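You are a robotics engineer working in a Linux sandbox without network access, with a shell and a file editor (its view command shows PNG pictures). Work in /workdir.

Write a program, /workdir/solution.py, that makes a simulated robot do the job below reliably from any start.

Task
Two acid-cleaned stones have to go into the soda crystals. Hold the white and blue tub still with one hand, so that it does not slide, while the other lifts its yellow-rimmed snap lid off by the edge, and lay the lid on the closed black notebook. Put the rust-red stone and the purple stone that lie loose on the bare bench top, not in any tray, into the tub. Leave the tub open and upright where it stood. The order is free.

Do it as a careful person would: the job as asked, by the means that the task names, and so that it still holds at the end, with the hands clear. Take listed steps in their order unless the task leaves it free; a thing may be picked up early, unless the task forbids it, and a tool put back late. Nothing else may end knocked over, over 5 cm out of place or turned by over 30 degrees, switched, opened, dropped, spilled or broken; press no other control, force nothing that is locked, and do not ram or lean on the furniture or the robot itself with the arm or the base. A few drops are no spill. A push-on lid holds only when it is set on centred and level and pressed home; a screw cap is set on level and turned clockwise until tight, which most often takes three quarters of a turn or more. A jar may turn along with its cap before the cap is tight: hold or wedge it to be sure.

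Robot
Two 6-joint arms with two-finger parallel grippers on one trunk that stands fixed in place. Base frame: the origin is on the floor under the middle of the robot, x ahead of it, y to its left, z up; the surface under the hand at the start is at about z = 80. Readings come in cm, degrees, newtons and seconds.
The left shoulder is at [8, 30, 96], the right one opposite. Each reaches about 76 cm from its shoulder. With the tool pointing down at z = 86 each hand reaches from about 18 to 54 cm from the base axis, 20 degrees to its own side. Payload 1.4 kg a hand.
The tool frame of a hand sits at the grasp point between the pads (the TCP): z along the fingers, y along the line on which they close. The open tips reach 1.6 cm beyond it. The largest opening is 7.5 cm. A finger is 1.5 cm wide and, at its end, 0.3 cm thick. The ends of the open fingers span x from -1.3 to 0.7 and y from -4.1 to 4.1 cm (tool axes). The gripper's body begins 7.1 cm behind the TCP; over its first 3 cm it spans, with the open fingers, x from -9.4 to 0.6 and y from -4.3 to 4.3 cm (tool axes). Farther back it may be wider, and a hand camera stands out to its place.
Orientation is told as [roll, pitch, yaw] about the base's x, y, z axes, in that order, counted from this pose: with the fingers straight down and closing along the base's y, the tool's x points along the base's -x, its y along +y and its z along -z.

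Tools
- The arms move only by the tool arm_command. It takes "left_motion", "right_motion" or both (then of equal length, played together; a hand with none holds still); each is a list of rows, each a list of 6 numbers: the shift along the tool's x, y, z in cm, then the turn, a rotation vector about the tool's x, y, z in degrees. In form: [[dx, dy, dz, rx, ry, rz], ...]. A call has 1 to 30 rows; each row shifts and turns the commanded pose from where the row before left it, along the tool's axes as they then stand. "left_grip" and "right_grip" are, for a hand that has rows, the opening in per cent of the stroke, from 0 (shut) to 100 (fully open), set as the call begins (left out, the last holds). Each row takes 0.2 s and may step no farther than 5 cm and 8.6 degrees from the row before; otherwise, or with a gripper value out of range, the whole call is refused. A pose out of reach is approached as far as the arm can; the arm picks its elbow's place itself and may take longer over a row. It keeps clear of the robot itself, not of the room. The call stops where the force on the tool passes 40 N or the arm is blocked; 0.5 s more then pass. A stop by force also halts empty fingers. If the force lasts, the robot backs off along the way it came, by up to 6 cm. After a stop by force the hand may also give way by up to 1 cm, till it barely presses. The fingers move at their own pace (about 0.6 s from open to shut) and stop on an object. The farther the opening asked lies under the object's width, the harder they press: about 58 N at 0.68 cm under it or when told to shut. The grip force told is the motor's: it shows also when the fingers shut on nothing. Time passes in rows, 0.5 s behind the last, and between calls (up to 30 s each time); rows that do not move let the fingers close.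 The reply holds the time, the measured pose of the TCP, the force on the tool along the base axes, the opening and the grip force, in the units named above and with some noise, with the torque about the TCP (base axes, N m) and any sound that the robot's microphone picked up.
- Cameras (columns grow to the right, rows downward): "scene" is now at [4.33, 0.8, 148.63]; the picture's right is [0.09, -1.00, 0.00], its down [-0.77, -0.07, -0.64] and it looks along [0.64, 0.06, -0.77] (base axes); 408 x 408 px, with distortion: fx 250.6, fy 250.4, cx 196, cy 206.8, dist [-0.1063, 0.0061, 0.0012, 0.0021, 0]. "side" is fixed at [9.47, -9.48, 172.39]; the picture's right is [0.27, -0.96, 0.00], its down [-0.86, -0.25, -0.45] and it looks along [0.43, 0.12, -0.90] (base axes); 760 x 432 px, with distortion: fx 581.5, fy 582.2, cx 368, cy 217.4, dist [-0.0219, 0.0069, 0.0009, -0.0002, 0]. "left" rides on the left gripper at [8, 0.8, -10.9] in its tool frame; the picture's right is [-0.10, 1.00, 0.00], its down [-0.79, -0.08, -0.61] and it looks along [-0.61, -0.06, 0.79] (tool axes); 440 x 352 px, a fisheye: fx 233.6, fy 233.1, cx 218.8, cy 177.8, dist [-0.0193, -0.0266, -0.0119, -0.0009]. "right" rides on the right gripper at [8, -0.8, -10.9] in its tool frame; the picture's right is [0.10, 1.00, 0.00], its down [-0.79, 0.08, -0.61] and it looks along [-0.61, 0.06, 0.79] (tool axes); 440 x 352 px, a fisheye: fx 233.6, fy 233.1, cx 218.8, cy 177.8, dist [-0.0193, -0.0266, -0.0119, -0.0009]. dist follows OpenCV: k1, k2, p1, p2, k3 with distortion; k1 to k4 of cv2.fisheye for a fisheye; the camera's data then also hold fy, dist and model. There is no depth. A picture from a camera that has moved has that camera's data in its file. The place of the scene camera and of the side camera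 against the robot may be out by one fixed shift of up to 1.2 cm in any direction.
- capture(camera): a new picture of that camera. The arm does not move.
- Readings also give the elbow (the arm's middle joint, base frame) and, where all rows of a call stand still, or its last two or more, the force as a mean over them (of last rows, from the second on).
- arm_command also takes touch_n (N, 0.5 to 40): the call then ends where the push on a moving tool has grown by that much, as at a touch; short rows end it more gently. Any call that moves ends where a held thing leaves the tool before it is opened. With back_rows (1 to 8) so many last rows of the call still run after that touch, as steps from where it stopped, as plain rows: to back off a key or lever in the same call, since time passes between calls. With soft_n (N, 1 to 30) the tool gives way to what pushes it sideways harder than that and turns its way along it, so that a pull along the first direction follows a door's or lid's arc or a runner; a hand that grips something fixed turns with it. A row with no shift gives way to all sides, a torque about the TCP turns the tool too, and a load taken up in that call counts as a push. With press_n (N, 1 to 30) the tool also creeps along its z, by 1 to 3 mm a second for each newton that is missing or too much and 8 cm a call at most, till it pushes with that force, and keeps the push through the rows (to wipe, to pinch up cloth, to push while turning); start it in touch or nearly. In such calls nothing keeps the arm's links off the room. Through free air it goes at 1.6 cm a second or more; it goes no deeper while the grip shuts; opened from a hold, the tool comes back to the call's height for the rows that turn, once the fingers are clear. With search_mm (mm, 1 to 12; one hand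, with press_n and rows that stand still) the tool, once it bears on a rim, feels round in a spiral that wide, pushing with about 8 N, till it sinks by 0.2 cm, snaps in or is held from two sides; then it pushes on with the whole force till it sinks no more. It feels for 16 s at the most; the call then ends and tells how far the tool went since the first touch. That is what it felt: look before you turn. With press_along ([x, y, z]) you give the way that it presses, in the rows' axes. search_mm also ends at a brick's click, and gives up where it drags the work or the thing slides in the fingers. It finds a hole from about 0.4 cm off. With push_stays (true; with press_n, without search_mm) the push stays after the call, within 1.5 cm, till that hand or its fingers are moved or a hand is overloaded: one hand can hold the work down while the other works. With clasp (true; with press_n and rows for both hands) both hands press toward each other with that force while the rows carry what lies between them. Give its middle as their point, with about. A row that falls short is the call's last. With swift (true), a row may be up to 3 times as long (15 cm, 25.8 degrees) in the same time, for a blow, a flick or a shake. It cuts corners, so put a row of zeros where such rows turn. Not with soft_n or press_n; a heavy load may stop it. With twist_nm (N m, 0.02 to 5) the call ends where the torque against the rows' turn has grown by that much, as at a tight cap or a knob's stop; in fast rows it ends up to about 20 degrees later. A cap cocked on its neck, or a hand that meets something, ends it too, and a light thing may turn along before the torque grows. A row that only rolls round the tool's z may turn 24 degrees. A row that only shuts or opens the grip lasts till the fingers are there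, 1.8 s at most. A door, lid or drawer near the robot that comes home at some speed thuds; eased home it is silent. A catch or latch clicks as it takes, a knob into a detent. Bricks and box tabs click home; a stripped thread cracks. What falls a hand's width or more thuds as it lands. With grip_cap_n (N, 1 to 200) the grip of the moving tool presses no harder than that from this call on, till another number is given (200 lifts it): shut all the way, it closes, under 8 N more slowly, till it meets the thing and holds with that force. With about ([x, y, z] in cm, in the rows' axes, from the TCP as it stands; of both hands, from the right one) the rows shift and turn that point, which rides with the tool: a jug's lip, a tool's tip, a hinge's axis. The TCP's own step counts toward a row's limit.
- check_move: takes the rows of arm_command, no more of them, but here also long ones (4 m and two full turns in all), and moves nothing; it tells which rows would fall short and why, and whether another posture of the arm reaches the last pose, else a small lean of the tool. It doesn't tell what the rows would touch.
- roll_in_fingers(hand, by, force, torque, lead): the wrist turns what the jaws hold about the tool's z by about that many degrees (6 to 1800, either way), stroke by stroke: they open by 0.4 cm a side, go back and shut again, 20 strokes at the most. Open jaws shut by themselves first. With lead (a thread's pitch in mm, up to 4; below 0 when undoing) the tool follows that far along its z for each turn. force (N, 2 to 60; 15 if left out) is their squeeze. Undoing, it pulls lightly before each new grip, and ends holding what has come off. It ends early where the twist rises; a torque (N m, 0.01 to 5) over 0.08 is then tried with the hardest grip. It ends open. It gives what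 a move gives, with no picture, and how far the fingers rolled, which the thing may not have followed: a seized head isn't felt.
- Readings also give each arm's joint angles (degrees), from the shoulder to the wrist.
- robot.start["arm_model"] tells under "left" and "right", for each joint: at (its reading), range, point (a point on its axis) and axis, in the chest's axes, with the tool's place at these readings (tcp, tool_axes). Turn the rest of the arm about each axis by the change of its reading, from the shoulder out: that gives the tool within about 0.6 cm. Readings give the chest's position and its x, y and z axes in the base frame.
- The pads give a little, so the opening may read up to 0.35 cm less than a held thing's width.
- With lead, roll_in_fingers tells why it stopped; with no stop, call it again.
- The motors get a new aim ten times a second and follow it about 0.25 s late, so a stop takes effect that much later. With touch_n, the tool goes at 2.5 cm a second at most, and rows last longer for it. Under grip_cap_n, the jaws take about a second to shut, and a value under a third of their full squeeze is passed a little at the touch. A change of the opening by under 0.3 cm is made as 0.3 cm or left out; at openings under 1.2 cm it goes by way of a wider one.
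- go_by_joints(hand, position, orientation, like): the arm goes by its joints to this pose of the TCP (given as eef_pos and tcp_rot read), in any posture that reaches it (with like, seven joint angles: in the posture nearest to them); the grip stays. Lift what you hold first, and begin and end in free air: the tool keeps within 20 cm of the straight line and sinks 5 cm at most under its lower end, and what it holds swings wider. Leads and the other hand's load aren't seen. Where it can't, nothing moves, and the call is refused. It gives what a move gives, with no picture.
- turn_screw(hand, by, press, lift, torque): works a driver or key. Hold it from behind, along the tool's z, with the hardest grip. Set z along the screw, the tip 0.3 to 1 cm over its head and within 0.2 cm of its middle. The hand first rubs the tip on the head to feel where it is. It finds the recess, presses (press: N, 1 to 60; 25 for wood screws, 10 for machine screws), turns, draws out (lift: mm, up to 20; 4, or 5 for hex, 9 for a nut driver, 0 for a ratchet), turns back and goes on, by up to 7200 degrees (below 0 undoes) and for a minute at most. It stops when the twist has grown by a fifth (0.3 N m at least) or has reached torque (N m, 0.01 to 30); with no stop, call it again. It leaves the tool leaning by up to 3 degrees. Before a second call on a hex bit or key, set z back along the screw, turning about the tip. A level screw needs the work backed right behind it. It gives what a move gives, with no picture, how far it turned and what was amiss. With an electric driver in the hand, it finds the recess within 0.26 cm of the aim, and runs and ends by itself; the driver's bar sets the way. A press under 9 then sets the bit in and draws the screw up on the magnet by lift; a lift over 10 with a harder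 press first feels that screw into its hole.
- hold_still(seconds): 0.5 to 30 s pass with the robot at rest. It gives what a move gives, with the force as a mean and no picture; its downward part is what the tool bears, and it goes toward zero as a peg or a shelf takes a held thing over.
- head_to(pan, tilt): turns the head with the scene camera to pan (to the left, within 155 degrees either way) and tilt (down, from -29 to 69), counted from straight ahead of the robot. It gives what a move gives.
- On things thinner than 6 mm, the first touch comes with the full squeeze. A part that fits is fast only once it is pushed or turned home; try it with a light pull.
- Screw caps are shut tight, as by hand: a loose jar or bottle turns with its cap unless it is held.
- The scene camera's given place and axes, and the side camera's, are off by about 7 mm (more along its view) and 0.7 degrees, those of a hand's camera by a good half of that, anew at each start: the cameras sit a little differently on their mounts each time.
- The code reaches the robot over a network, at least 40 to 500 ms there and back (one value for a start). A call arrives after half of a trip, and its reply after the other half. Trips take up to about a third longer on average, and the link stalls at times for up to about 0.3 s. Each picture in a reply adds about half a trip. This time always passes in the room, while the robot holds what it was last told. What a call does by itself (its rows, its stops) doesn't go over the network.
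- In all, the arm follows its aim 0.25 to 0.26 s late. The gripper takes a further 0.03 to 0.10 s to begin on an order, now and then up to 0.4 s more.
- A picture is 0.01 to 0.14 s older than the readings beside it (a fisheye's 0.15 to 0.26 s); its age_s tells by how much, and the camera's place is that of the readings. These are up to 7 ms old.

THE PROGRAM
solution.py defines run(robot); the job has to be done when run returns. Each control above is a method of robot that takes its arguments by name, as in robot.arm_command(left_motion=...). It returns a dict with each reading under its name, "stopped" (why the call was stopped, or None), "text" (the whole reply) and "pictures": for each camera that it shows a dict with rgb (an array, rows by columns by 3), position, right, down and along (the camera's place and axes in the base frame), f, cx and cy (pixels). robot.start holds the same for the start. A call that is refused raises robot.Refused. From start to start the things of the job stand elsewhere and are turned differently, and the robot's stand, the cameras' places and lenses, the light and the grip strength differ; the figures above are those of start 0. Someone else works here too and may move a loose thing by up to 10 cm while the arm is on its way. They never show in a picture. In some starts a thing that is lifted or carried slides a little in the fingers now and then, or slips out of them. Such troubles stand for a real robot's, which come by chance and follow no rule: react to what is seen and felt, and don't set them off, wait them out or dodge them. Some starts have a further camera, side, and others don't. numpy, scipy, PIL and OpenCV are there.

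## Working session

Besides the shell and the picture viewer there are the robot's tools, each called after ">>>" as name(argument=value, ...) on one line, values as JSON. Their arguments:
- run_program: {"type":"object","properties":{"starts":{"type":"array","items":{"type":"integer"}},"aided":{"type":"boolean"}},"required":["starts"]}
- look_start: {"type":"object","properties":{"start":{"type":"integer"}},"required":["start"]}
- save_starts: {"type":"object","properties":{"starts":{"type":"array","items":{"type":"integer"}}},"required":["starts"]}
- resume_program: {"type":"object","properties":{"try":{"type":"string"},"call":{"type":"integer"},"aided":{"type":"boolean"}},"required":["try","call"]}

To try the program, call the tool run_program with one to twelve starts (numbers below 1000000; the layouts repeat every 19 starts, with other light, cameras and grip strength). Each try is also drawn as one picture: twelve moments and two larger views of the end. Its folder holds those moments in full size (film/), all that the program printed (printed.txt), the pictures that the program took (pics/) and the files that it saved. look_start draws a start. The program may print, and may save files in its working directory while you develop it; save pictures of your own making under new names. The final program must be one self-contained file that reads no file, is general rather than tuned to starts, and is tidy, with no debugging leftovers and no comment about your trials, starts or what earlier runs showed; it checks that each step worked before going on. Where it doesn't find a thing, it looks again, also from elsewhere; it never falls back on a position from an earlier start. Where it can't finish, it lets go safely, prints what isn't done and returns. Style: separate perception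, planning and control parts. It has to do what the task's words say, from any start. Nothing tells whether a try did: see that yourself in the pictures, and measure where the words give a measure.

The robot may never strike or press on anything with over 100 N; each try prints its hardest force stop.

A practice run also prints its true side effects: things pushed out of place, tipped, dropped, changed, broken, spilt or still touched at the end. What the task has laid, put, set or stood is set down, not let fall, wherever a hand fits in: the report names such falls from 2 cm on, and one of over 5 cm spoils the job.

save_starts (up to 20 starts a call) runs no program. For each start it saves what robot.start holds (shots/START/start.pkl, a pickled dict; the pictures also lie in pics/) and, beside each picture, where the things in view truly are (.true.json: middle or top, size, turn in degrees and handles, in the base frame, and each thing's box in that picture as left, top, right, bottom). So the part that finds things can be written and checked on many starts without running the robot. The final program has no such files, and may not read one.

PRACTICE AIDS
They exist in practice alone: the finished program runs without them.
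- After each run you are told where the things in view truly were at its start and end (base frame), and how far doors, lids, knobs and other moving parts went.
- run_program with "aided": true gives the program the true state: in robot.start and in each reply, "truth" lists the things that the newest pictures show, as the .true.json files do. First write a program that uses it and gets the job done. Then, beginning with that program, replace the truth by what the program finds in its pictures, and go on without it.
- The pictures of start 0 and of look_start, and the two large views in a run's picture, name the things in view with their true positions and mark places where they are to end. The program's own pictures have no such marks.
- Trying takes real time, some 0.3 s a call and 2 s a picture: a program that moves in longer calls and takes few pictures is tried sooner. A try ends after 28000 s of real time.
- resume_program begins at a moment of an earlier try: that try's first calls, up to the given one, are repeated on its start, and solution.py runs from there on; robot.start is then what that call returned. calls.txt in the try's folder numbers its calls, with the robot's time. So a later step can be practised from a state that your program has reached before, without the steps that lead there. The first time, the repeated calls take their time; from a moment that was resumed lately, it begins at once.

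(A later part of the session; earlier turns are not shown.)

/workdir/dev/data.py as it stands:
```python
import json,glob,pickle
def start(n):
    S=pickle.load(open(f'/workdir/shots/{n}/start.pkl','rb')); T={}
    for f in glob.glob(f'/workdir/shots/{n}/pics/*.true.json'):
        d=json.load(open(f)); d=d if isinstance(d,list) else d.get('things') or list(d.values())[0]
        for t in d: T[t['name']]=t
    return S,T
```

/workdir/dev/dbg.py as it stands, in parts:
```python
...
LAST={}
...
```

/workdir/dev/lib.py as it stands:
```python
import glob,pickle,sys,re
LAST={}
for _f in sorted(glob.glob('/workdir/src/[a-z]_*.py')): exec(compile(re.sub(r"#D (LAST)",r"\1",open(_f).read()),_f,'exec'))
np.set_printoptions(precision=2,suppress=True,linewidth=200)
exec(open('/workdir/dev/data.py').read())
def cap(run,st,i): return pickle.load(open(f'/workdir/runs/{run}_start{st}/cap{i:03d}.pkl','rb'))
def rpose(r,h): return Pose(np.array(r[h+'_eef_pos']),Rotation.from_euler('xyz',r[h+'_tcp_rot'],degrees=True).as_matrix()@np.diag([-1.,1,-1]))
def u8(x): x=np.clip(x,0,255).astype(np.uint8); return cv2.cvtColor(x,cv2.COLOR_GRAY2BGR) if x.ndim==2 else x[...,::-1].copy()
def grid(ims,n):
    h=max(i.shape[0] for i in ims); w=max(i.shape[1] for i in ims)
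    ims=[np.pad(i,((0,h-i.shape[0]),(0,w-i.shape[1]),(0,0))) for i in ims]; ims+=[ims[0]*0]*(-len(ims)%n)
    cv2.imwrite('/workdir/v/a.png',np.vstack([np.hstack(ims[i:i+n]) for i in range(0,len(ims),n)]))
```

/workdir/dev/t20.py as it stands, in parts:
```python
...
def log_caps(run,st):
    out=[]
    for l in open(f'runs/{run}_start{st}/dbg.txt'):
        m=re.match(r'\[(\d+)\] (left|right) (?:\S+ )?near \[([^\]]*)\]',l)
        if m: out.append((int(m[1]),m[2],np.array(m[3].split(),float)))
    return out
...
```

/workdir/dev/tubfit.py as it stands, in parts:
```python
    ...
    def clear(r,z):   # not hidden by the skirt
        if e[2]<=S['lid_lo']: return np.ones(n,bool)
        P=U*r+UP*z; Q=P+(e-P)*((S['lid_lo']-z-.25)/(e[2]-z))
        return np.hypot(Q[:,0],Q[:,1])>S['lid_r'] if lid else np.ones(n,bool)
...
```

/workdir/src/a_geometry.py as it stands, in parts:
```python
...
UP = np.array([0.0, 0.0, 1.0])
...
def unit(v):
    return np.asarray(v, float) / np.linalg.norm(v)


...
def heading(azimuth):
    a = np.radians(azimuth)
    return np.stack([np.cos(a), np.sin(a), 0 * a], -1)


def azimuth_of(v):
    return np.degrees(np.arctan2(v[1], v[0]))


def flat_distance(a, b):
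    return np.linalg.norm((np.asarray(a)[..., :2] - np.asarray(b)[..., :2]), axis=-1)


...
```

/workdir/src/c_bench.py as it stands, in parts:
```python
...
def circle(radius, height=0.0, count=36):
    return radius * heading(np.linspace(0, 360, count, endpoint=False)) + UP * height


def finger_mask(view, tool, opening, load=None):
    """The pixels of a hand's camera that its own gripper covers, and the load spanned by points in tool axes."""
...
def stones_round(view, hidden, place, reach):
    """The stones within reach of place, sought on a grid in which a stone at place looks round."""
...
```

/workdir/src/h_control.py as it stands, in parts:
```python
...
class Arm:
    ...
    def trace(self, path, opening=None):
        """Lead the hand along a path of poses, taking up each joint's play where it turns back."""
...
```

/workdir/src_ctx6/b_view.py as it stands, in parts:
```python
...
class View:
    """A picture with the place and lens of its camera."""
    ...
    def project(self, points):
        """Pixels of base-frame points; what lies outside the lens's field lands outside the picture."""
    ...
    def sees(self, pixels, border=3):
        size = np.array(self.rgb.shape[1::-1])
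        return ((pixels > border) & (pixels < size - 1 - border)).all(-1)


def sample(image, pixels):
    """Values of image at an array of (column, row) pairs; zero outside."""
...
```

```bash
cd /workdir && cat >> dev/lib.py <<'E'
def AD(R): return f'az{azimuth_of(R[:,2]):.0f}/dip{np.degrees(-np.arcsin(R[2,2])):.0f}'
E
python3 dev/t40.py 047
```

```text
047 0 27 left fluo az-35/dip60 r57 ahead +0.62 lat -0.65 touch 79.62 held 3.10 3.10  HELD [-1.16 -0.1 1.69] 
047 0 37 left jasp az30/dip68 r49 ahead +0.01 lat -0.63 touch 79.99 held 3.22 3.22  HELD [-0.74 -0.11 1.26] 
047 1 38 left jasp az-33/dip60 r55 ahead -0.60 lat +0.72 touch 80.47 held 3.26 3.26  HELD [-0.12 0.11 0.67] 
047 1 57 right fluo az14/dip51 r60 ahead -0.25 lat +0.22 touch 79.90 held 3.44 3.44  
047 1 62 left fluo az-84/dip68 r42 ahead +3.08 lat -1.15 touch 80.21 held 0.00 0.00  
047 1 67 left fluo az-85/dip68 r42 ahead +3.25 lat -1.14 touch 80.22 held 0.00 0.00  
047 1 72 left fluo az-61/dip68 r43 ahead -0.58 lat -0.02 touch 80.24 held 4.22 4.22  HELD [-0.35 0.1 0.8 ] 
047 11 25 left jasp az-40/dip68 r52 ahead +0.70 lat +0.09 touch 80.11 held 3.38 3.38  HELD [-0.96 0.02 1.17] 
047 11 35 left fluo az29/dip46 r57 ahead +0.45 lat +0.00 touch 79.68 held 3.42 3.42  HELD [-0.86 0.04 1.4 ] 
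047 13 38 left fluo az-37/dip41 r64 ahead +2.97 lat -0.33 touch 79.45 held 0.00 0.00  
047 13 43 right fluo az25/dip41 r66 ahead -0.53 lat +0.14 touch 79.78 held 3.38 3.38  HELD [ 0.03 -0.1 0.43] 
047 13 57 right jasp az80/dip46 r56 ahead +2.20 lat -0.64 touch 79.94 held 0.00 0.00  
047 13 63 left jasp az-78/dip45 r56 ahead +2.33 lat +0.18 touch 79.74 held 0.00 0.00  
047 13 69 left jasp az-79/dip46 r58 ahead +2.53 lat -0.00 touch 79.75 held 0.00 0.00  
047 13 76 right jasp az55/dip46 r54 ahead +0.41 lat -0.18 touch 79.85 held 3.34 3.34  HELD [-0.71 -0.03 1.45] 
047 16 26 right jasp az-11/dip52 r56 ahead -19.48 lat +26.60 touch 81.40 held 0.00 0.00  
047 16 33 right jasp az33/dip46 r44 ahead -0.10 lat -0.44 touch 81.40 held 3.15 3.15  HELD [-0.9 -0.07 1.49] 
047 16 46 right fluo az26/dip41 r60 ahead -0.53 lat -1.09 touch 81.94 held 3.33 3.33  HELD [0.6 0.18 0.62] 
047 2 26 right jasp az10/dip68 r49 ahead -0.20 lat -0.01 touch 79.78 held 3.19 3.19  HELD [-0.44 -0.03 0.79] 
047 2 40 left fluo az-68/dip52 r54 ahead +3.42 lat -0.56 touch 82.33 held 0.00 0.00  
047 2 48 right fluo az83/dip37 r57 ahead +4.22 lat +0.51 touch 82.34 held 0.00 0.00  
047 2 58 left fluo az-70/dip52 r56 ahead -0.14 lat +0.25 touch 80.01 held 3.91 3.91  HELD [-0.37 -0.25 0.77] 
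047 20 39 left jasp az-33/dip60 r55 ahead -0.40 lat +0.60 touch 80.45 held 3.22 3.22  HELD [-0.31 0.06 0.86] 
047 20 50 right fluo az14/dip52 r60 ahead -0.14 lat -0.28 touch 79.93 held 3.40 3.40  
047 20 55 left fluo az-29/dip68 r42 ahead -0.31 lat +0.02 touch 80.16 held 3.96 3.96  HELD [-0.27 0.02 0.74] 
047 25 64 left jasp az-29/dip52 r58 ahead -0.61 lat +0.90 touch 81.80 held 3.13 3.13  HELD [ 0.32 -0.16 1.14] 
047 25 75 right fluo az16/dip46 r62 ahead +0.43 lat +0.27 touch 79.66 held 3.48 3.48  
047 25 80 left fluo az-25/dip68 r42 ahead -0.94 lat +1.00 touch 80.52 held 4.05 4.05  HELD [ 0.2 -0.06 0.58] 
047 4 28 left jasp az-45/dip68 r51 ahead +1.50 lat -0.94 touch 79.89 held 3.07 3.07  HELD [-1.91 -0.01 1.48] 
047 4 45 right fluo az12/dip52 r59 ahead +1.26 lat -0.23 touch 80.31 STOP stopped in row 3 (right h 
047 4 55 right fluo az22/dip46 r61 ahead +0.64 lat -0.51 touch 80.41 held 0.00 0.00  
047 4 60 right fluo az3/dip37 r63 ahead +0.94 lat -0.15 touch 80.54 held 0.00 0.00  
047 6 66 left jasp az-29/dip52 r58 ahead -0.77 lat +0.82 touch 81.85 held 2.92 2.92  
047 6 87 right fluo az15/dip46 r63 ahead +0.01 lat +0.15 touch 79.64 held 3.48 3.48  
047 8 36 right jasp az20/dip68 r42 ahead -0.35 lat +0.02 touch 79.96 held 4.62 4.62  HELD [-0.17 -0.02 0.65] 
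047 8 46 right fluo az26/dip46 r62 ahead +0.80 lat -0.18 touch 80.27 held 2.82 2.81  HELD [-1.61 -0.25 2.41] 
047 9 26 left jasp az-15/dip68 r52 ahead +0.03 lat -0.15 touch 80.02 held 4.68 4.64  HELD [-0.47 -0.04 0.78] 
047 9 36 left fluo az-36/dip37 r68 ahead +0.27 lat +0.63 touch 80.42 held 4.07 4.07  HELD [-0.63 -0.13 1.24] 
```

```bash
cd /workdir && sed -n '/^\[35\]/,/^\[40\]/p;/^\[54\]/,/^\[66\]/p' runs/047_start13/dbg.txt | cut -c1-170; cat dev/t24.py; cat dev/t33.py
```

```text
[35] scene 0.85 foot [47.24 -0.02] nb [51.75 34.75] lid [51.25 34.5 82.15] purp [67.59 -1.42] 1.00 
[35] pick purple stone left az-27/dip37 7.50 -2.56 direct 
[36] left near [67.59 -1.42 81.4 ] purp [64.25 -0.08] 0.84 
[36] regrasp az-37/dip41 7.50 0.17 
[37] left near [64.25 -0.08 81.4 ] None [64.33 0.79] 0.78 
[37] touch 79.45 [0.73 0.65 0.59 0.79 0.42 0.23 0.01] [-2. -0. 3.] 
[38] at stone [-0.05 -0.04 -0.07] 
[39] held 0.00 0.00 
[39] TROUBLE the left hand has lost the purple stone 
[40] scene 0.85 foot [47.24 -0.02] nb [51.5 35. ] lid [51.25 34.5 82.15] purp [67.65 -1.41] 1.00 
[54] right near [ 62. -12. 80.] rust [58.49 -1.19] 0.99 None [ 75.07 -19.15] 0.85 
[54] pick rust-red stone right az79/dip46 6.50 -1.48 direct 
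[55] right near [58.49 -1.19 81.4 ] rust [58.51 -0.78] 0.89 
[55] regrasp az79/dip46 6.50 -1.47 
[56] right near [58.51 -0.78 81.4 ] None [57.55 -2.8 ] 0.66 
[56] touch 79.94 [0.72 0.38 0.49 0.6 0.69 0.1 0.02] [ 0. -2. 6.] | T[46.5 0.2 85.4]/0 F[46.4 0.2 82.9]/8
[57] at stone [ 0.02 0.07 -0.02] | T[46.4 0.3 85.4]/0 F[46.3 0.2 82.9]/8
[58] held 0.00 0.00 | J[58.5 0.8 81.4]/0 F[46.3 0.3 82.9]/8
[58] TROUBLE the right hand has lost the rust-red stone 
[59] scene 0.82 foot [46.64 0.73] nb [51.75 34.75] lid [51.25 34.5 82.15] 
[60] left near [59.64 0.94 80. ] rust [57.23 2.8 ] 0.99 
[60] pick rust-red stone left az-78/dip46 7.50 -1.09 direct 
[61] left near [57.23 2.8 81.4 ] rust [57.58 3.02] 0.95 | F[46.3 0.3 82.8]/8
[61] regrasp az-78/dip46 7.50 -1.28 
[62] left near [57.58 3.02 81.4 ] dim [57.83 3.51] 0.77 dim [57.82 5.58] 0.66 
[62] touch 79.74 [0.61 0.32 0.53 0.51 0.66 0.02 0.03] [1. 1. 5.] | T[46.1 0.1 85.4]/0 F[46.0 0.1 82.8]/8
[63] at stone [-0.1 -0.01 0.04] | T[45.9 0.0 85.4]/0 F[45.8 0.0 82.8]/8
[64] held 0.00 0.00 | J[58.8 -1.4 81.4]/0
[64] TROUBLE the left hand has lost the rust-red stone 
[65] scene 0.81 foot [46.15 0.47] nb [51.75 34.75] lid [51.25 34.5 82.15] 
[66] left near [59.15 0.6 80. ] rust [57.22 1.6 ] 0.94 
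# overlay of patches and middles in hand views:  t24.py [run:start:i ...]
exec(open('/workdir/dev/t33.py').read().split("if __name__")[0])
args=sys.argv[1:]
if args[0].isdigit(): k=int(args[0]); args=[f'{j[0]}:{j[1]}:{j[2]}' for j in jobs if j[4][2]>80.5][k::int(args[1])]
ims=[]
for a in args:
    run,st,i=a.split(':'); i=int(i); side,near=next((s,n) for k,s,n in log_caps(run,st) if k==i)
    C=cap(run,st,i); P=rpose(C['r'],side); v=View(C['pic']); LAST.clear(); hid=finger_mask(v,P,C['r'][side+'_gripper_width'])
    O=old_find_stones(TopView(v,81.4,near,(12,15),.15,hid)) if 'old_find_stones' in globals() else []
    S=stones_round(v,hid,near,5.5); top=LAST['top']
    s=min(S,key=lambda s:flat_distance(s.place,near),default=None)
    c=v.project(near if s is None else s.place); z=2; o=np.round(c-41); 
    im=cv2.warpAffine(u8(v.rgb*1.4),np.float32([[z,0,-z*o[0]],[0,z,-z*o[1]]]),(82*z,82*z),flags=cv2.INTER_CUBIC)
    w=LAST['stony']; edge=(w>.5)&~ndimage.binary_erosion(w>.5)
    for p in v.project(top.points[edge]): cv2.circle(im,tuple(map(int,(p-o)*z)),0,(255,255,0),-1)
    for q in O: cv2.drawMarker(im,tuple(map(int,(v.project(q.place)-o)*z)),(0,255,0),0,9,1)
    if s: cv2.drawMarker(im,tuple(map(int,(v.project(s.place)-o)*z)),(255,0,255),1,9,2)
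    cv2.putText(im,f"{a[1:]} "+(f"{str(s.kind)[:2]} {s.score:.2f}" if s else ''),(2,11),0,.42,(0,255,0),1)
    ims.append(im)
grid(ims,8)
# evaluation of the hand-view stone finder against the true boxes
exec(open('/workdir/dev/t20.py').read().split("def feats")[0])
def one(job):
    run,st,i,side,near=job; C=cap(run,st,i); P=rpose(C['r'],side); v=View(C['pic']); hid=finger_mask(v,P,C['r'][side+'_gripper_width'])
    reach=15 if near[2]<80.5 else 5.5
    S=stones_round(v,hid,near,reach) if 'stones_round' in globals() else [s for s in find_stones(TopView(v,81.4,near,(reach+7,reach+10),.15,hid)) if flat_distance(s.place,near)<reach]
    out=[]; used=set()
    for t in C['truth'] or []:
        if t['name'].startswith('field-found') and t['centre'][2]<81.6 and flat_distance(t['centre'],near)<reach-1:
            kind='rust-red stone' if 'jasper' in t['name'] else 'purple stone'
            fit=np.array(t['centre'][:2])
            k=min(range(len(S)),key=lambda k:flat_distance(S[k].place,fit),default=None)
            if k is None or flat_distance(S[k].place,fit)>5: out.append(('miss',job[:3],kind,reach,None)); continue
            used.add(k); u=unit(np.r_[fit-v.p[:2],0]); e=S[k].place-np.r_[fit,81.4]
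            out.append(('ok' if S[k].kind==kind else 'nokind' if S[k].kind is None else 'dim' if S[k].kind==DIM else 'wrong',job[:3],kind,reach,(e@u,e@np.cross(UP,u),S[k].score)))
    for k,s in enumerate(S):
        if k not in used and not any(t['name'].startswith('field-found') and flat_distance(t['centre'],s.place)<5 for t in C['truth'] or []): out.append(('false' if s.kind in STONES else 'falsenone',job[:3],s.kind,reach,(*s.place[:2],s.score)))
    return out
jobs=[]
for d in sorted(glob.glob('runs/03[5-9]_start*')+glob.glob('runs/0[4-9]?_start*')):
    run,st=re.match(r'runs/(\d+)_start(\d+)',d).groups(); seen=set()
    try: caps=log_caps(run,st)
    except FileNotFoundError: continue
    for i,side,near in caps:
        C=cap(run,st,i)
        if not C['truth']: continue
        key=(side,tuple(np.round(rpose(C['r'],side).p/3)))
        if key not in seen: seen.add(key); jobs.append((run,st,i,side,near))
if __name__=='__main__':
    R=sum(Pool(4).map(one,jobs),[])
    from collections import Counter
    print(len(jobs),Counter((r[0],r[3]) for r in R))
    for r in R:
        if r[0] in('miss','wrong','false','nokind'): print(r[0],':'.join(map(str,r[1])),r[2],r[3],np.array(r[4]))
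    E=np.array([r[4] for r in R if r[0] in('ok','nokind')]); print('mean',E.mean(0),'sd',E.std(0),'score p5',np.percentile(E[:,2],5))
```

```bash
cd /workdir && python3 dev/t24.py 047:13:36 047:13:37 047:13:55 047:13:56 047:13:61 047:13:62 047:13:68 047:13:75 047:1:60 047:1:61 047:4:27 047:4:44 047:4:47 047:4:48 047:4:54 047:4:59 047:8:45 047:0:26 047:11:24 047:11:34 047:2:39 047:2:47 047:16:25 047:16:32 && python3 -c "
import cv2; a=cv2.imread('/workdir/v/a.png'); cv2.imwrite('/workdir/v/a.png',cv2.resize(a,None,fx=1.2,fy=1.2,interpolation=cv2.INTER_CUBIC))"
```

```text
(no output)
```

View /workdir/v/a.png

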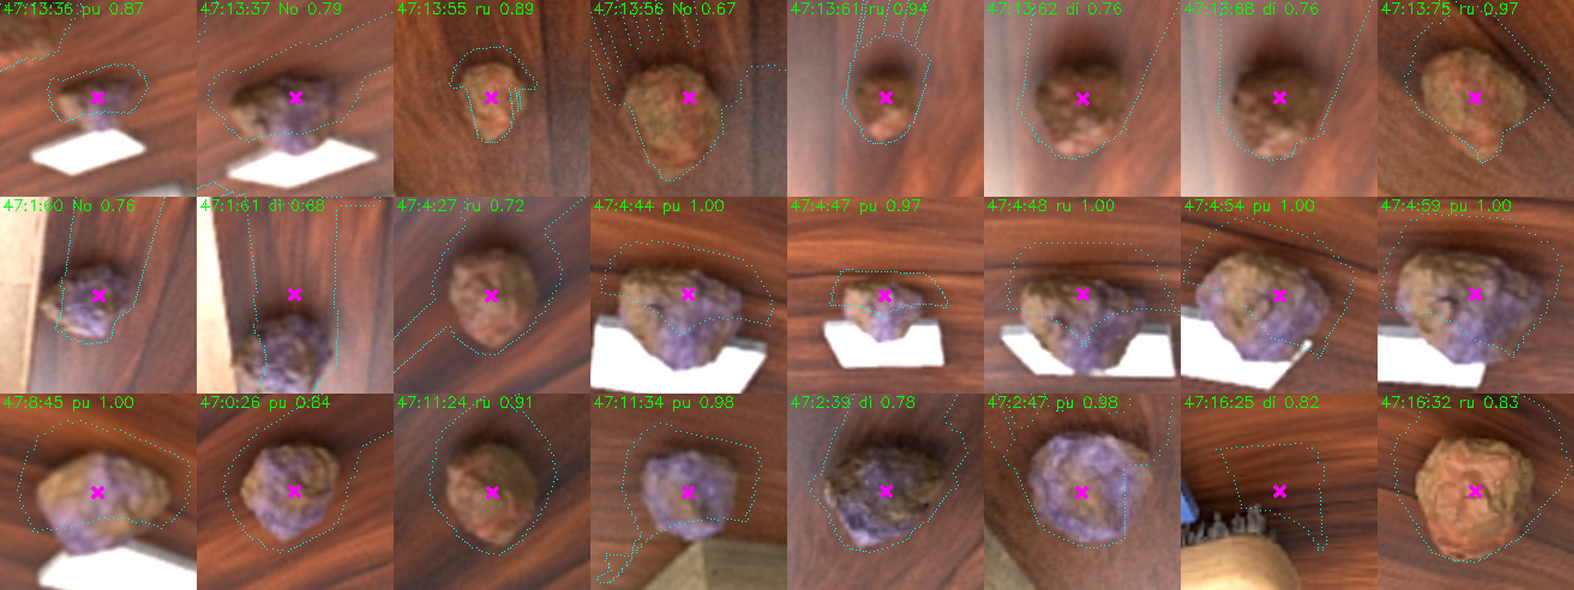

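```bash
cd /workdir && cat > /tmp/q.py <<'E'
exec(open('/workdir/dev/lib.py').read())
C=cap('047','13',56)
print([t for t in C['truth'] if 'field' in t['name']])
E
python3 /tmp/q.py; sed -n 1,14p dev/t20.py; nproc
```

```text
[{'name': 'field-found jasper', 'centre': [58.6, -0.6, 81.4], 'size': [4.8, 3.5, 2.8], 'yaw': 86.0, 'tilt': 0, 'foot_top_z': [80.0, 82.8]}, {'name': 'field-found fluorite', 'centre': [47.3, -0.2, 82.9], 'size': [4.2, 3.6, 2.8], 'yaw': -123.0, 'tilt': 8, 'foot_top_z': [81.2, 84.7]}]
# candidates and their features, on scene starts and on hand views
exec(open('/workdir/dev/lib.py').read())
from multiprocessing import Pool
def log_caps(run,st):
    out=[]
    for l in open(f'runs/{run}_start{st}/dbg.txt'):
        m=re.match(r'\[(\d+)\] (left|right) (?:\S+ )?near \[([^\]]*)\]',l)
        if m: out.append((int(m[1]),m[2],np.array(m[3].split(),float)))
    return out
def feats(top,place):
    d=flat_distance(top.points,place); rgb=cv2.GaussianBlur(top.rgb,(0,0),.3/top.cell)
    ring=top.wood&(d>3)&(d<6); core=top.valid&(d<1.8)
    if ring.sum()<20: return None
    wood=np.median(rgb[ring],0); w=unit(wood-wood.mean()); n=unit(np.cross([1,1,1],w))
2
```

```bash
cd /workdir && cat > dev/outl.py <<'E'
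def stone_middle(view, place, P=dict(blur=1.0,cap=4.0,tol=3,chroma=1.0)):
    along = unit(place - view.p)
    across = unit(np.cross(along, UP))
    axes, cell, reach = np.array([np.cross(across, along), across]), 0.1, 22
    steps = np.arange(-50, 51) * cell
    points = place + np.stack(np.meshgrid(steps, steps, indexing="ij"), -1) @ axes
    logs = np.log(sample(view.rgb, view.project(points)) + 4)
    slopes = np.stack([ndimage.gaussian_filter(logs, (P['blur'], P['blur'], 0), order=order) for order in ((1, 0, 0), (0, 1, 0))], -2)
    flat = slopes.reshape(-1, 3)
    size = np.linalg.norm(flat, axis=-1)
    slopes = slopes @ np.linalg.cholesky(np.linalg.inv(np.cov(flat[size < np.percentile(size, 70)].T) + 1e-9 * np.eye(3)))
    normals = heading(np.arange(0, 360, 10))[:, :2]
    edges = [ndimage.maximum_filter(np.tanh(np.linalg.norm(n @ slopes, axis=-1) / P['cap']/2), P['tol']) for n in normals]
    best = (0, None, None)
    for tall, wide, skew in product((1.4, 1.6, 1.8, 2.0, 2.2), (1.5, 1.7, 1.9, 2.1, 2.3), (-0.4, 0, 0.4)):
        shape = np.array([[tall ** 2, skew*2], [skew*2, wide ** 2]])
        outline = normals @ shape / np.sqrt(np.einsum("ij,jk,ik->i", normals, shape, normals))[:, None]
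        corners = np.round(outline / cell).astype(int) + 50 - reach
        score = np.mean([edge[r:r + 2 * reach + 1, c:c + 2 * reach + 1] for edge, (r, c) in zip(edges, corners)], 0)
        at = np.array(np.unravel_index(score.argmax(), score.shape))
        if score.max() > best[0]: best = (score.max(), place + (at - reach) * cell @ axes, outline @ axes)
    return best
E
cat > dev/t41.py <<'E'
exec(open('/workdir/dev/t33.py').read().split("if __name__")[0])
exec(open('/workdir/dev/outl.py').read())
import os
args=sys.argv[1:]
def close(j):
    C=cap(*j[:3]); return j[4][2]>80.5 and rpose(C['r'],j[3]).p[2]<92
if args[0].isdigit(): k=int(args[0]); args=[f'{j[0]}:{j[1]}:{j[2]}' for j in jobs if close(j)]; print(len(args)); args=args[k::int(sys.argv[2])]
ims=[]
for a in args:
    run,st,i=a.split(':'); i=int(i); side,near=next((s,n) for k,s,n in log_caps(run,st) if k==i)
    C=cap(run,st,i); P=rpose(C['r'],side); v=View(C['pic']); LAST.clear(); hid=finger_mask(v,P,C['r'][side+'_gripper_width'])
    S=stones_round(v,hid,near,5.5)
    s=min(S,key=lambda s:flat_distance(s.place,near),default=None)
    p0=near if s is None else s.place
    sc,m,ol=stone_middle(v,p0)
    c=v.project(m); z=1.8; o=np.round(c-44); 
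    im=cv2.warpAffine(u8(v.rgb*1.4),np.float32([[z,0,-z*o[0]],[0,z,-z*o[1]]]),(int(88*z),int(88*z)),flags=cv2.INTER_CUBIC)
    for p in v.project(m+ol): cv2.circle(im,tuple(map(int,(p-o)*z)),1,(255,255,0),-1)
    cv2.drawMarker(im,tuple(map(int,(v.project(m)-o)*z)),(0,255,0),0,9,1)
    cv2.drawMarker(im,tuple(map(int,(v.project(p0)-o)*z)),(255,0,255),1,9,1)
    cv2.putText(im,f"{a[1:]} {sc:.2f}",(2,11),0,.42,(0,255,0),1)
    ims.append(im)
grid(ims,10)
E
python3 dev/t41.py 047:13:36 047:13:37 047:13:55 047:13:56 047:13:61 047:13:62 047:13:68 047:13:75 047:1:60 047:1:61 047:4:27 047:4:44 047:4:47 047:4:48 047:4:54 047:4:59 047:8:45 047:0:26 047:11:24 047:11:34 047:2:39 047:2:47 047:16:25 047:16:32
```

```text
(no output)
```

View /workdir/v/a.png

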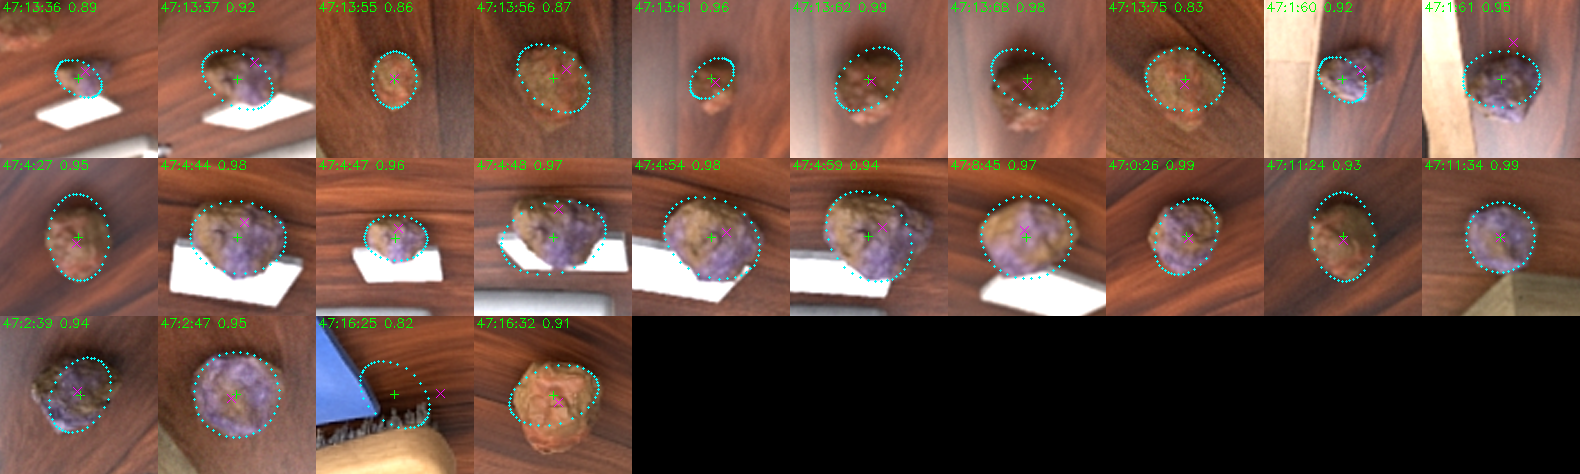

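```bash
cd /workdir && cat > dev/t42.py <<'E'
exec(open('/workdir/dev/t33.py').read().split("if __name__")[0])
def patch(view,place,cell=.1):
    along = unit(place - view.p); across = unit(np.cross(along, UP))
    axes = np.array([np.cross(across, along), across]); steps = np.arange(-50, 51) * cell
    points = place + np.stack(np.meshgrid(steps, steps, indexing="ij"), -1) @ axes
    return sample(view.rgb, view.project(points)),axes
def feats(rgb):
    b=cv2.GaussianBlur(rgb,(0,0),1.2); grey=b.mean(-1)+6
    red=np.log(b[...,1]+4)-np.log(b[...,0]+4)<-.25
    wood=np.median(b[red],0); r=unit(wood-wood.mean())
    y=b@unit(np.cross([1,1,1],r))/grey; 
    sd=1.48*np.median(abs(y[red]-np.median(y[red])))
    logs=np.log(rgb+6)
    g=np.stack([ndimage.gaussian_filter(logs,(1.1,1.1,0),order=o) for o in ((1,0,0),(0,1,0))],-2)
    fine=g-ndimage.gaussian_filter(g,(2.5,2.5,0,0))
    J=ndimage.gaussian_filter(np.einsum('ijak,ijbk->ijab',fine,fine),(2,2,0,0))
    lo=np.sqrt(np.linalg.eigvalsh(J)[...,0]+1e-12)
    return y/sd, lo/np.median(lo[red])
if __name__=='__main__':
  ims=[[],[],[]]
  for a in sys.argv[1:]:
    run,st,i=a.split(':'); i=int(i); side,near=next((s,n) for k,s,n in log_caps(run,st) if k==i)
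    C=cap(run,st,i); P=rpose(C['r'],side); v=View(C['pic']); LAST.clear(); hid=finger_mask(v,P,C['r'][side+'_gripper_width'])
    S=stones_round(v,hid,near,5.5); s=min(S,key=lambda s:flat_distance(s.place,near),default=None); p0=near if s is None else s.place
    rgb,_=patch(v,p0); y,t=feats(rgb)
    for k,im in enumerate((u8(rgb*1.4),u8(np.dstack([y*30,abs(y)*10,-y*30])),u8(t*50))): ims[k].append(cv2.resize(im[::-1].copy(),(130,130)))
  n=12; out=[]
  for k in range(0,len(ims[0]),n):
    for r in ims: row=r[k:k+n]; out+=row+[row[0]*0]*(n-len(row))
  grid(out,n)
E
python3 dev/t42.py 047:13:37 047:13:56 047:13:62 047:13:68 047:13:75 047:1:61 047:4:27 047:4:44 047:4:48 047:4:59 047:8:45 047:0:26 047:11:24 047:11:34 047:2:39 047:2:47 047:16:25 047:16:32 047:9:25 047:9:35 047:6:65 047:25:63 047:20:38 047:0:36
```

```text
(no output)
```

View /workdir/v/a.png

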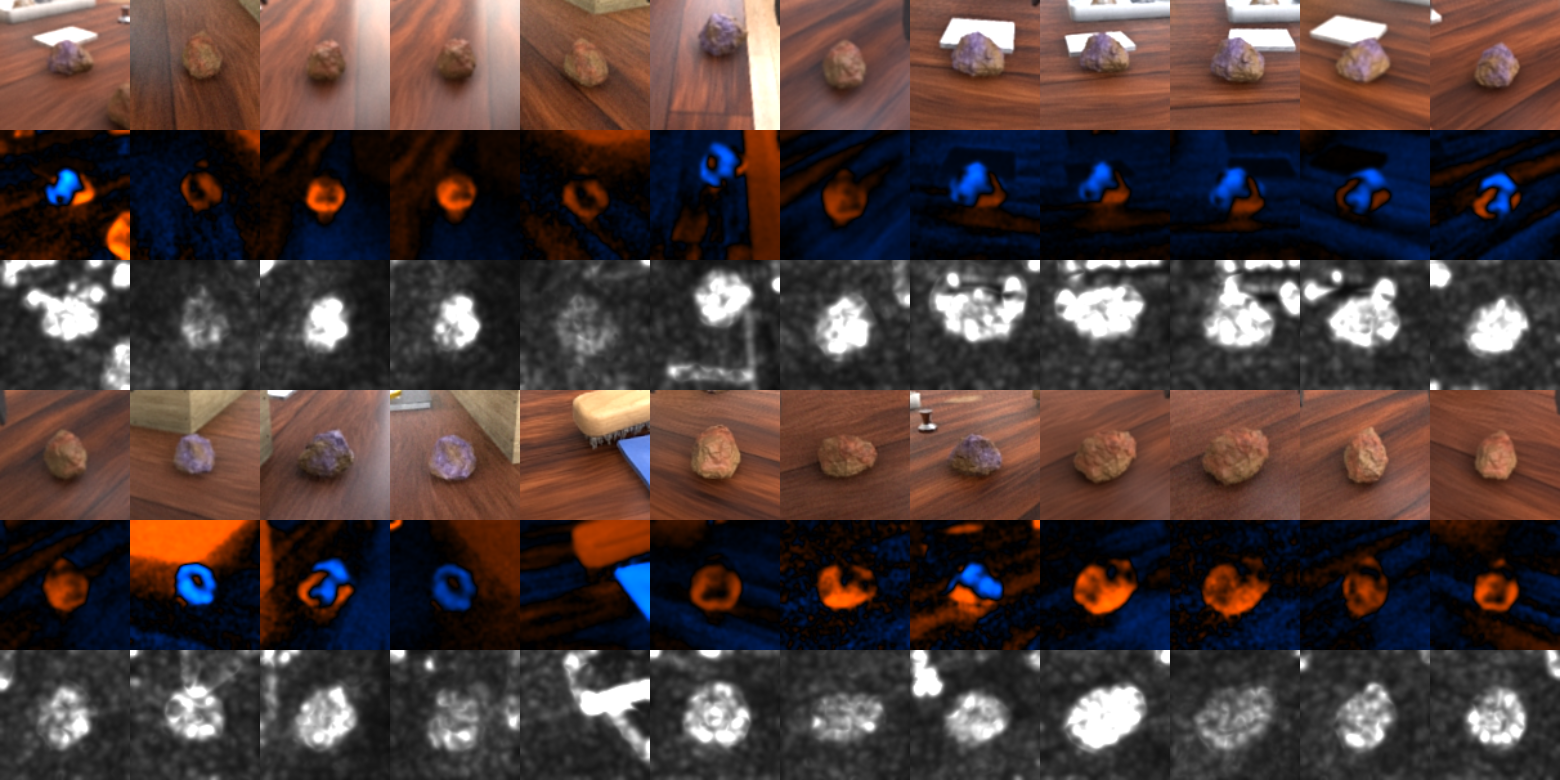

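```bash
cd /workdir && cat > dev/outl.py <<'E'
def roughness(rgb):
    """How much the colour varies in the direction in which it varies least; grain, edges and shadows hardly count."""
    slopes = np.stack([ndimage.gaussian_filter(np.log(rgb + 6), (1.1, 1.1, 0), order=order) for order in ((1, 0, 0), (0, 1, 0))], -2)
    slopes -= ndimage.gaussian_filter(slopes, (2.5, 2.5, 0, 0))
    flat = slopes.reshape(-1, 3)
    size = np.linalg.norm(flat, axis=-1)
    scatter = np.cov(flat[size <= np.percentile(size, 60)].T)
    slopes = slopes @ np.linalg.cholesky(np.linalg.inv(scatter + PP['reg'] * np.trace(scatter) * np.eye(3) + 1e-12*np.eye(3)))
    spread = ndimage.gaussian_filter(slopes @ slopes.swapaxes(-1, -2), (2, 2, 0, 0))
    return np.sqrt(np.linalg.eigvalsh(spread)[..., 0] + 1e-9)

PP=dict(reg=1.0,lo=1.25,hi=2.0)
def stone_middle(view, hidden, place, reach=2.6):
    along = unit(place - view.p)
    across = unit(np.cross(along, UP))
    axes, cell = np.array([np.cross(across, along), across]), 0.1
    grid = np.stack(np.meshgrid(*[np.arange(-55, 56) * cell] * 2, indexing="ij"), -1)
    pixels = view.project(place + grid @ axes)
    rgb = sample(cv2.GaussianBlur(view.rgb,(0,0),.5), pixels)
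    valid = view.sees(pixels) & (sample(hidden.astype(np.float32), pixels) < 0.1)
    wood = valid & (rgb[..., 1] < 0.78 * rgb[..., 0])
    if wood.sum()<500: return 0,place,np.zeros((1,3))
    rough = roughness(rgb)
    rough = np.clip((rough / np.median(rough[wood]) - PP['lo']) / (PP['hi']-PP['lo']), 0, 1)
    pale = rgb.min(-1) > 2.3 * np.median(rgb[wood].mean(-1))
    unknown = ndimage.binary_dilation(ndimage.binary_opening(pale,iterations=2) | ~valid, iterations=2)
    votes = np.where(unknown, -0.15, rough - 0.5).astype(np.float32)
    LAST['votes']=votes
    near, best = np.linalg.norm(grid, axis=-1) < reach, (-1e9, None,None,None)
    for tall, wide, skew in product((1.6, 1.9, 2.2), (1.8, 2.1, 2.4), (-0.7, 0, 0.7)):
        shape=np.array([[tall ** 2, skew], [skew, wide ** 2]])
        ellipse = (np.einsum("ijk,kl,ijl->ij", grid, np.linalg.inv(shape), grid) < 1)[28:-28, 28:-28].astype(np.float32)
        score = np.where(near, cv2.filter2D(votes, -1, ellipse), -1e9)
        if score.max()>best[0]: best=(score.max(), grid.reshape(-1, 2)[score.argmax()],shape,score.max()/ellipse.sum()+.5)
    normals = heading(np.arange(0, 360, 15))[:, :2]; shape=best[2]
    outline = normals @ shape / np.sqrt(np.einsum("ij,jk,ik->i", normals, shape, normals))[:, None]
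    return best[3], place+best[1]@axes, outline@axes
E
sed -i 's/stone_middle(v,p0)/stone_middle(v,hid,p0)/' dev/t41.py
python3 dev/t41.py 047:13:36 047:13:37 047:13:55 047:13:56 047:13:61 047:13:62 047:13:68 047:13:75 047:1:60 047:1:61 047:4:27 047:4:44 047:4:47 047:4:48 047:4:54 047:4:59 047:8:45 047:0:26 047:11:24 047:11:34 047:2:39 047:2:47 047:16:25 047:16:32 047:9:25 047:9:35 047:6:65 047:25:63 047:20:38 047:0:36
```

```text
(no output)
```

View /workdir/v/a.png

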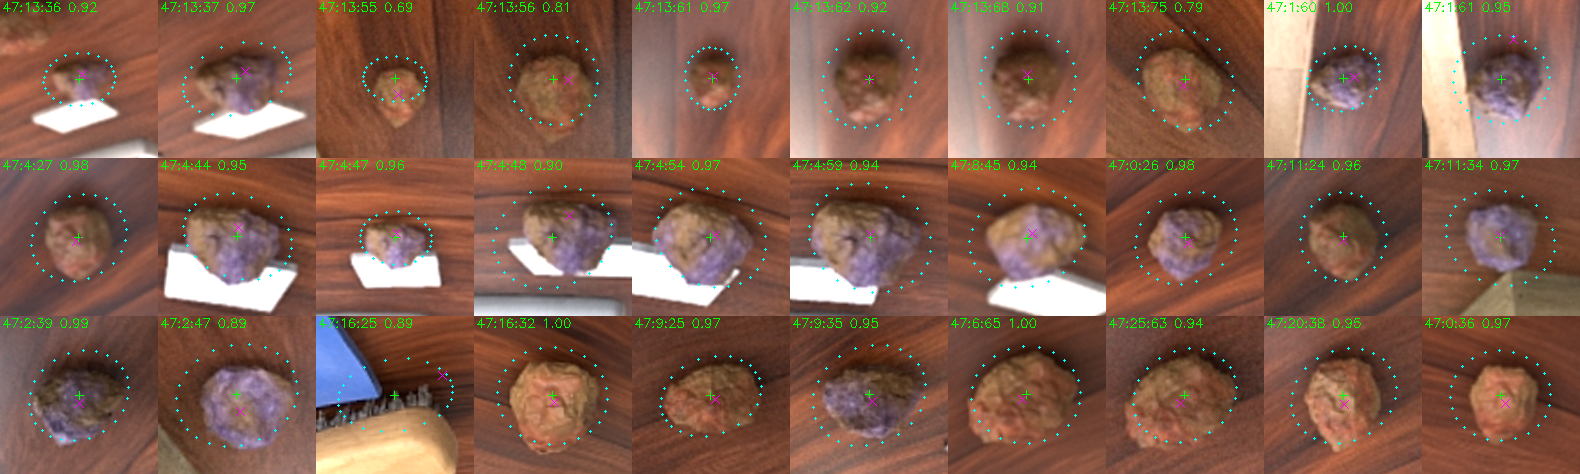

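```bash
cd /workdir && python3 - <<'E'
s=open('dev/outl.py').read()
s=s.replace("np.log(rgb + 6)","np.log(rgb + PP['off']*np.median(rgb))")
s=s.replace("""    rough = np.clip((rough / np.median(rough[wood]) - PP['lo']) / (PP['hi']-PP['lo']), 0, 1)
""","""    rough = rough / np.median(rough[wood])
""")
s=s.replace("""    votes = np.where(unknown, -0.15, rough - 0.5).astype(np.float32)
""","""    level = ndimage.median_filter(np.where(unknown,0,rough)[::3,::3],7)[np.linalg.norm(grid, axis=-1)[::3,::3] < reach].max()
    LAST['level']=level
    rough=np.clip((rough-1)/(max(level,1.4)-1),0,1)
    votes = np.where(unknown, -0.15, rough - 0.5).astype(np.float32)
""")
s=s.replace("PP=dict(reg=1.0,","PP=dict(off=1.0,reg=0.1,")
s=s.replace("product((1.6, 1.9, 2.2), (1.8, 2.1, 2.4)","product((1.5, 1.8, 2.1), (1.7, 2.0, 2.3)")
open('dev/outl.py','w').write(s)
s=open('dev/t41.py').read()
s=s.replace('{sc:.2f}"','{sc:.2f}",(2,11),0,.42,(0,255,0),1); cv2.putText(im,f"{LAST.get(\'level\',0):.1f}"').replace("f\"{LAST.get('level',0):.1f}\",(2,11)","f\"{LAST.get('level',0):.1f}\",(2,24)")
open('dev/t41.py','w').write(s)
E
echo '047:13:36 047:13:37 047:13:55 047:13:56 047:13:61 047:13:62 047:13:68 047:13:75 047:1:60 047:1:61 047:4:27 047:4:44 047:4:47 047:4:48 047:4:54 047:4:59 047:8:45 047:0:26 047:11:24 047:11:34 047:2:39 047:2:47 047:16:25 047:16:32 047:9:25 047:9:35 047:6:65 047:25:63 047:20:38 047:0:36' > dev/set1; python3 dev/t41.py $(cat dev/set1)
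```

```text
(no output)
```

View /workdir/v/a.png

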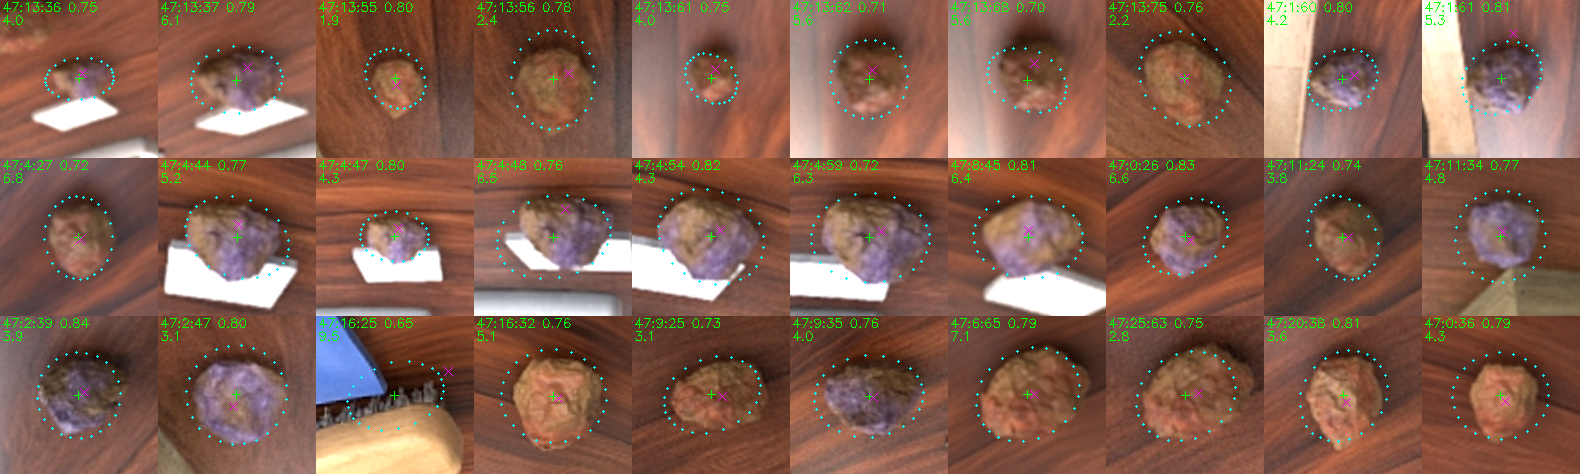

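```bash
cd /workdir && python3 - <<'E'
s=open('dev/outl.py').read()
s=s.replace("""    rough = roughness(rgb)
    rough = rough / np.median(rough[wood])
""","")
s=s.replace("""    level = nd""","""    known=(~unknown)[...,None].astype(np.float32)
    fill=ndimage.gaussian_filter(rgb*known,(4,4,0))/(ndimage.gaussian_filter(known,(4,4,0))+1e-6)
    rough = roughness(np.where(known,rgb,fill))
    rough = rough / np.median(rough[wood])
    level = nd""")
s=s.replace("iterations=2) | ~valid, iterations=2)","iterations=2) | ~valid, iterations=3)")
open('dev/outl.py','w').write(s)
E
sed -i 's/z=1.8; o=np.round(c-44)/z=1.3; o=np.round(c-44)/; s/grid(ims,10)/grid(ims,14)/' dev/t41.py; python3 dev/t41.py 0 1
```

```text
68
```

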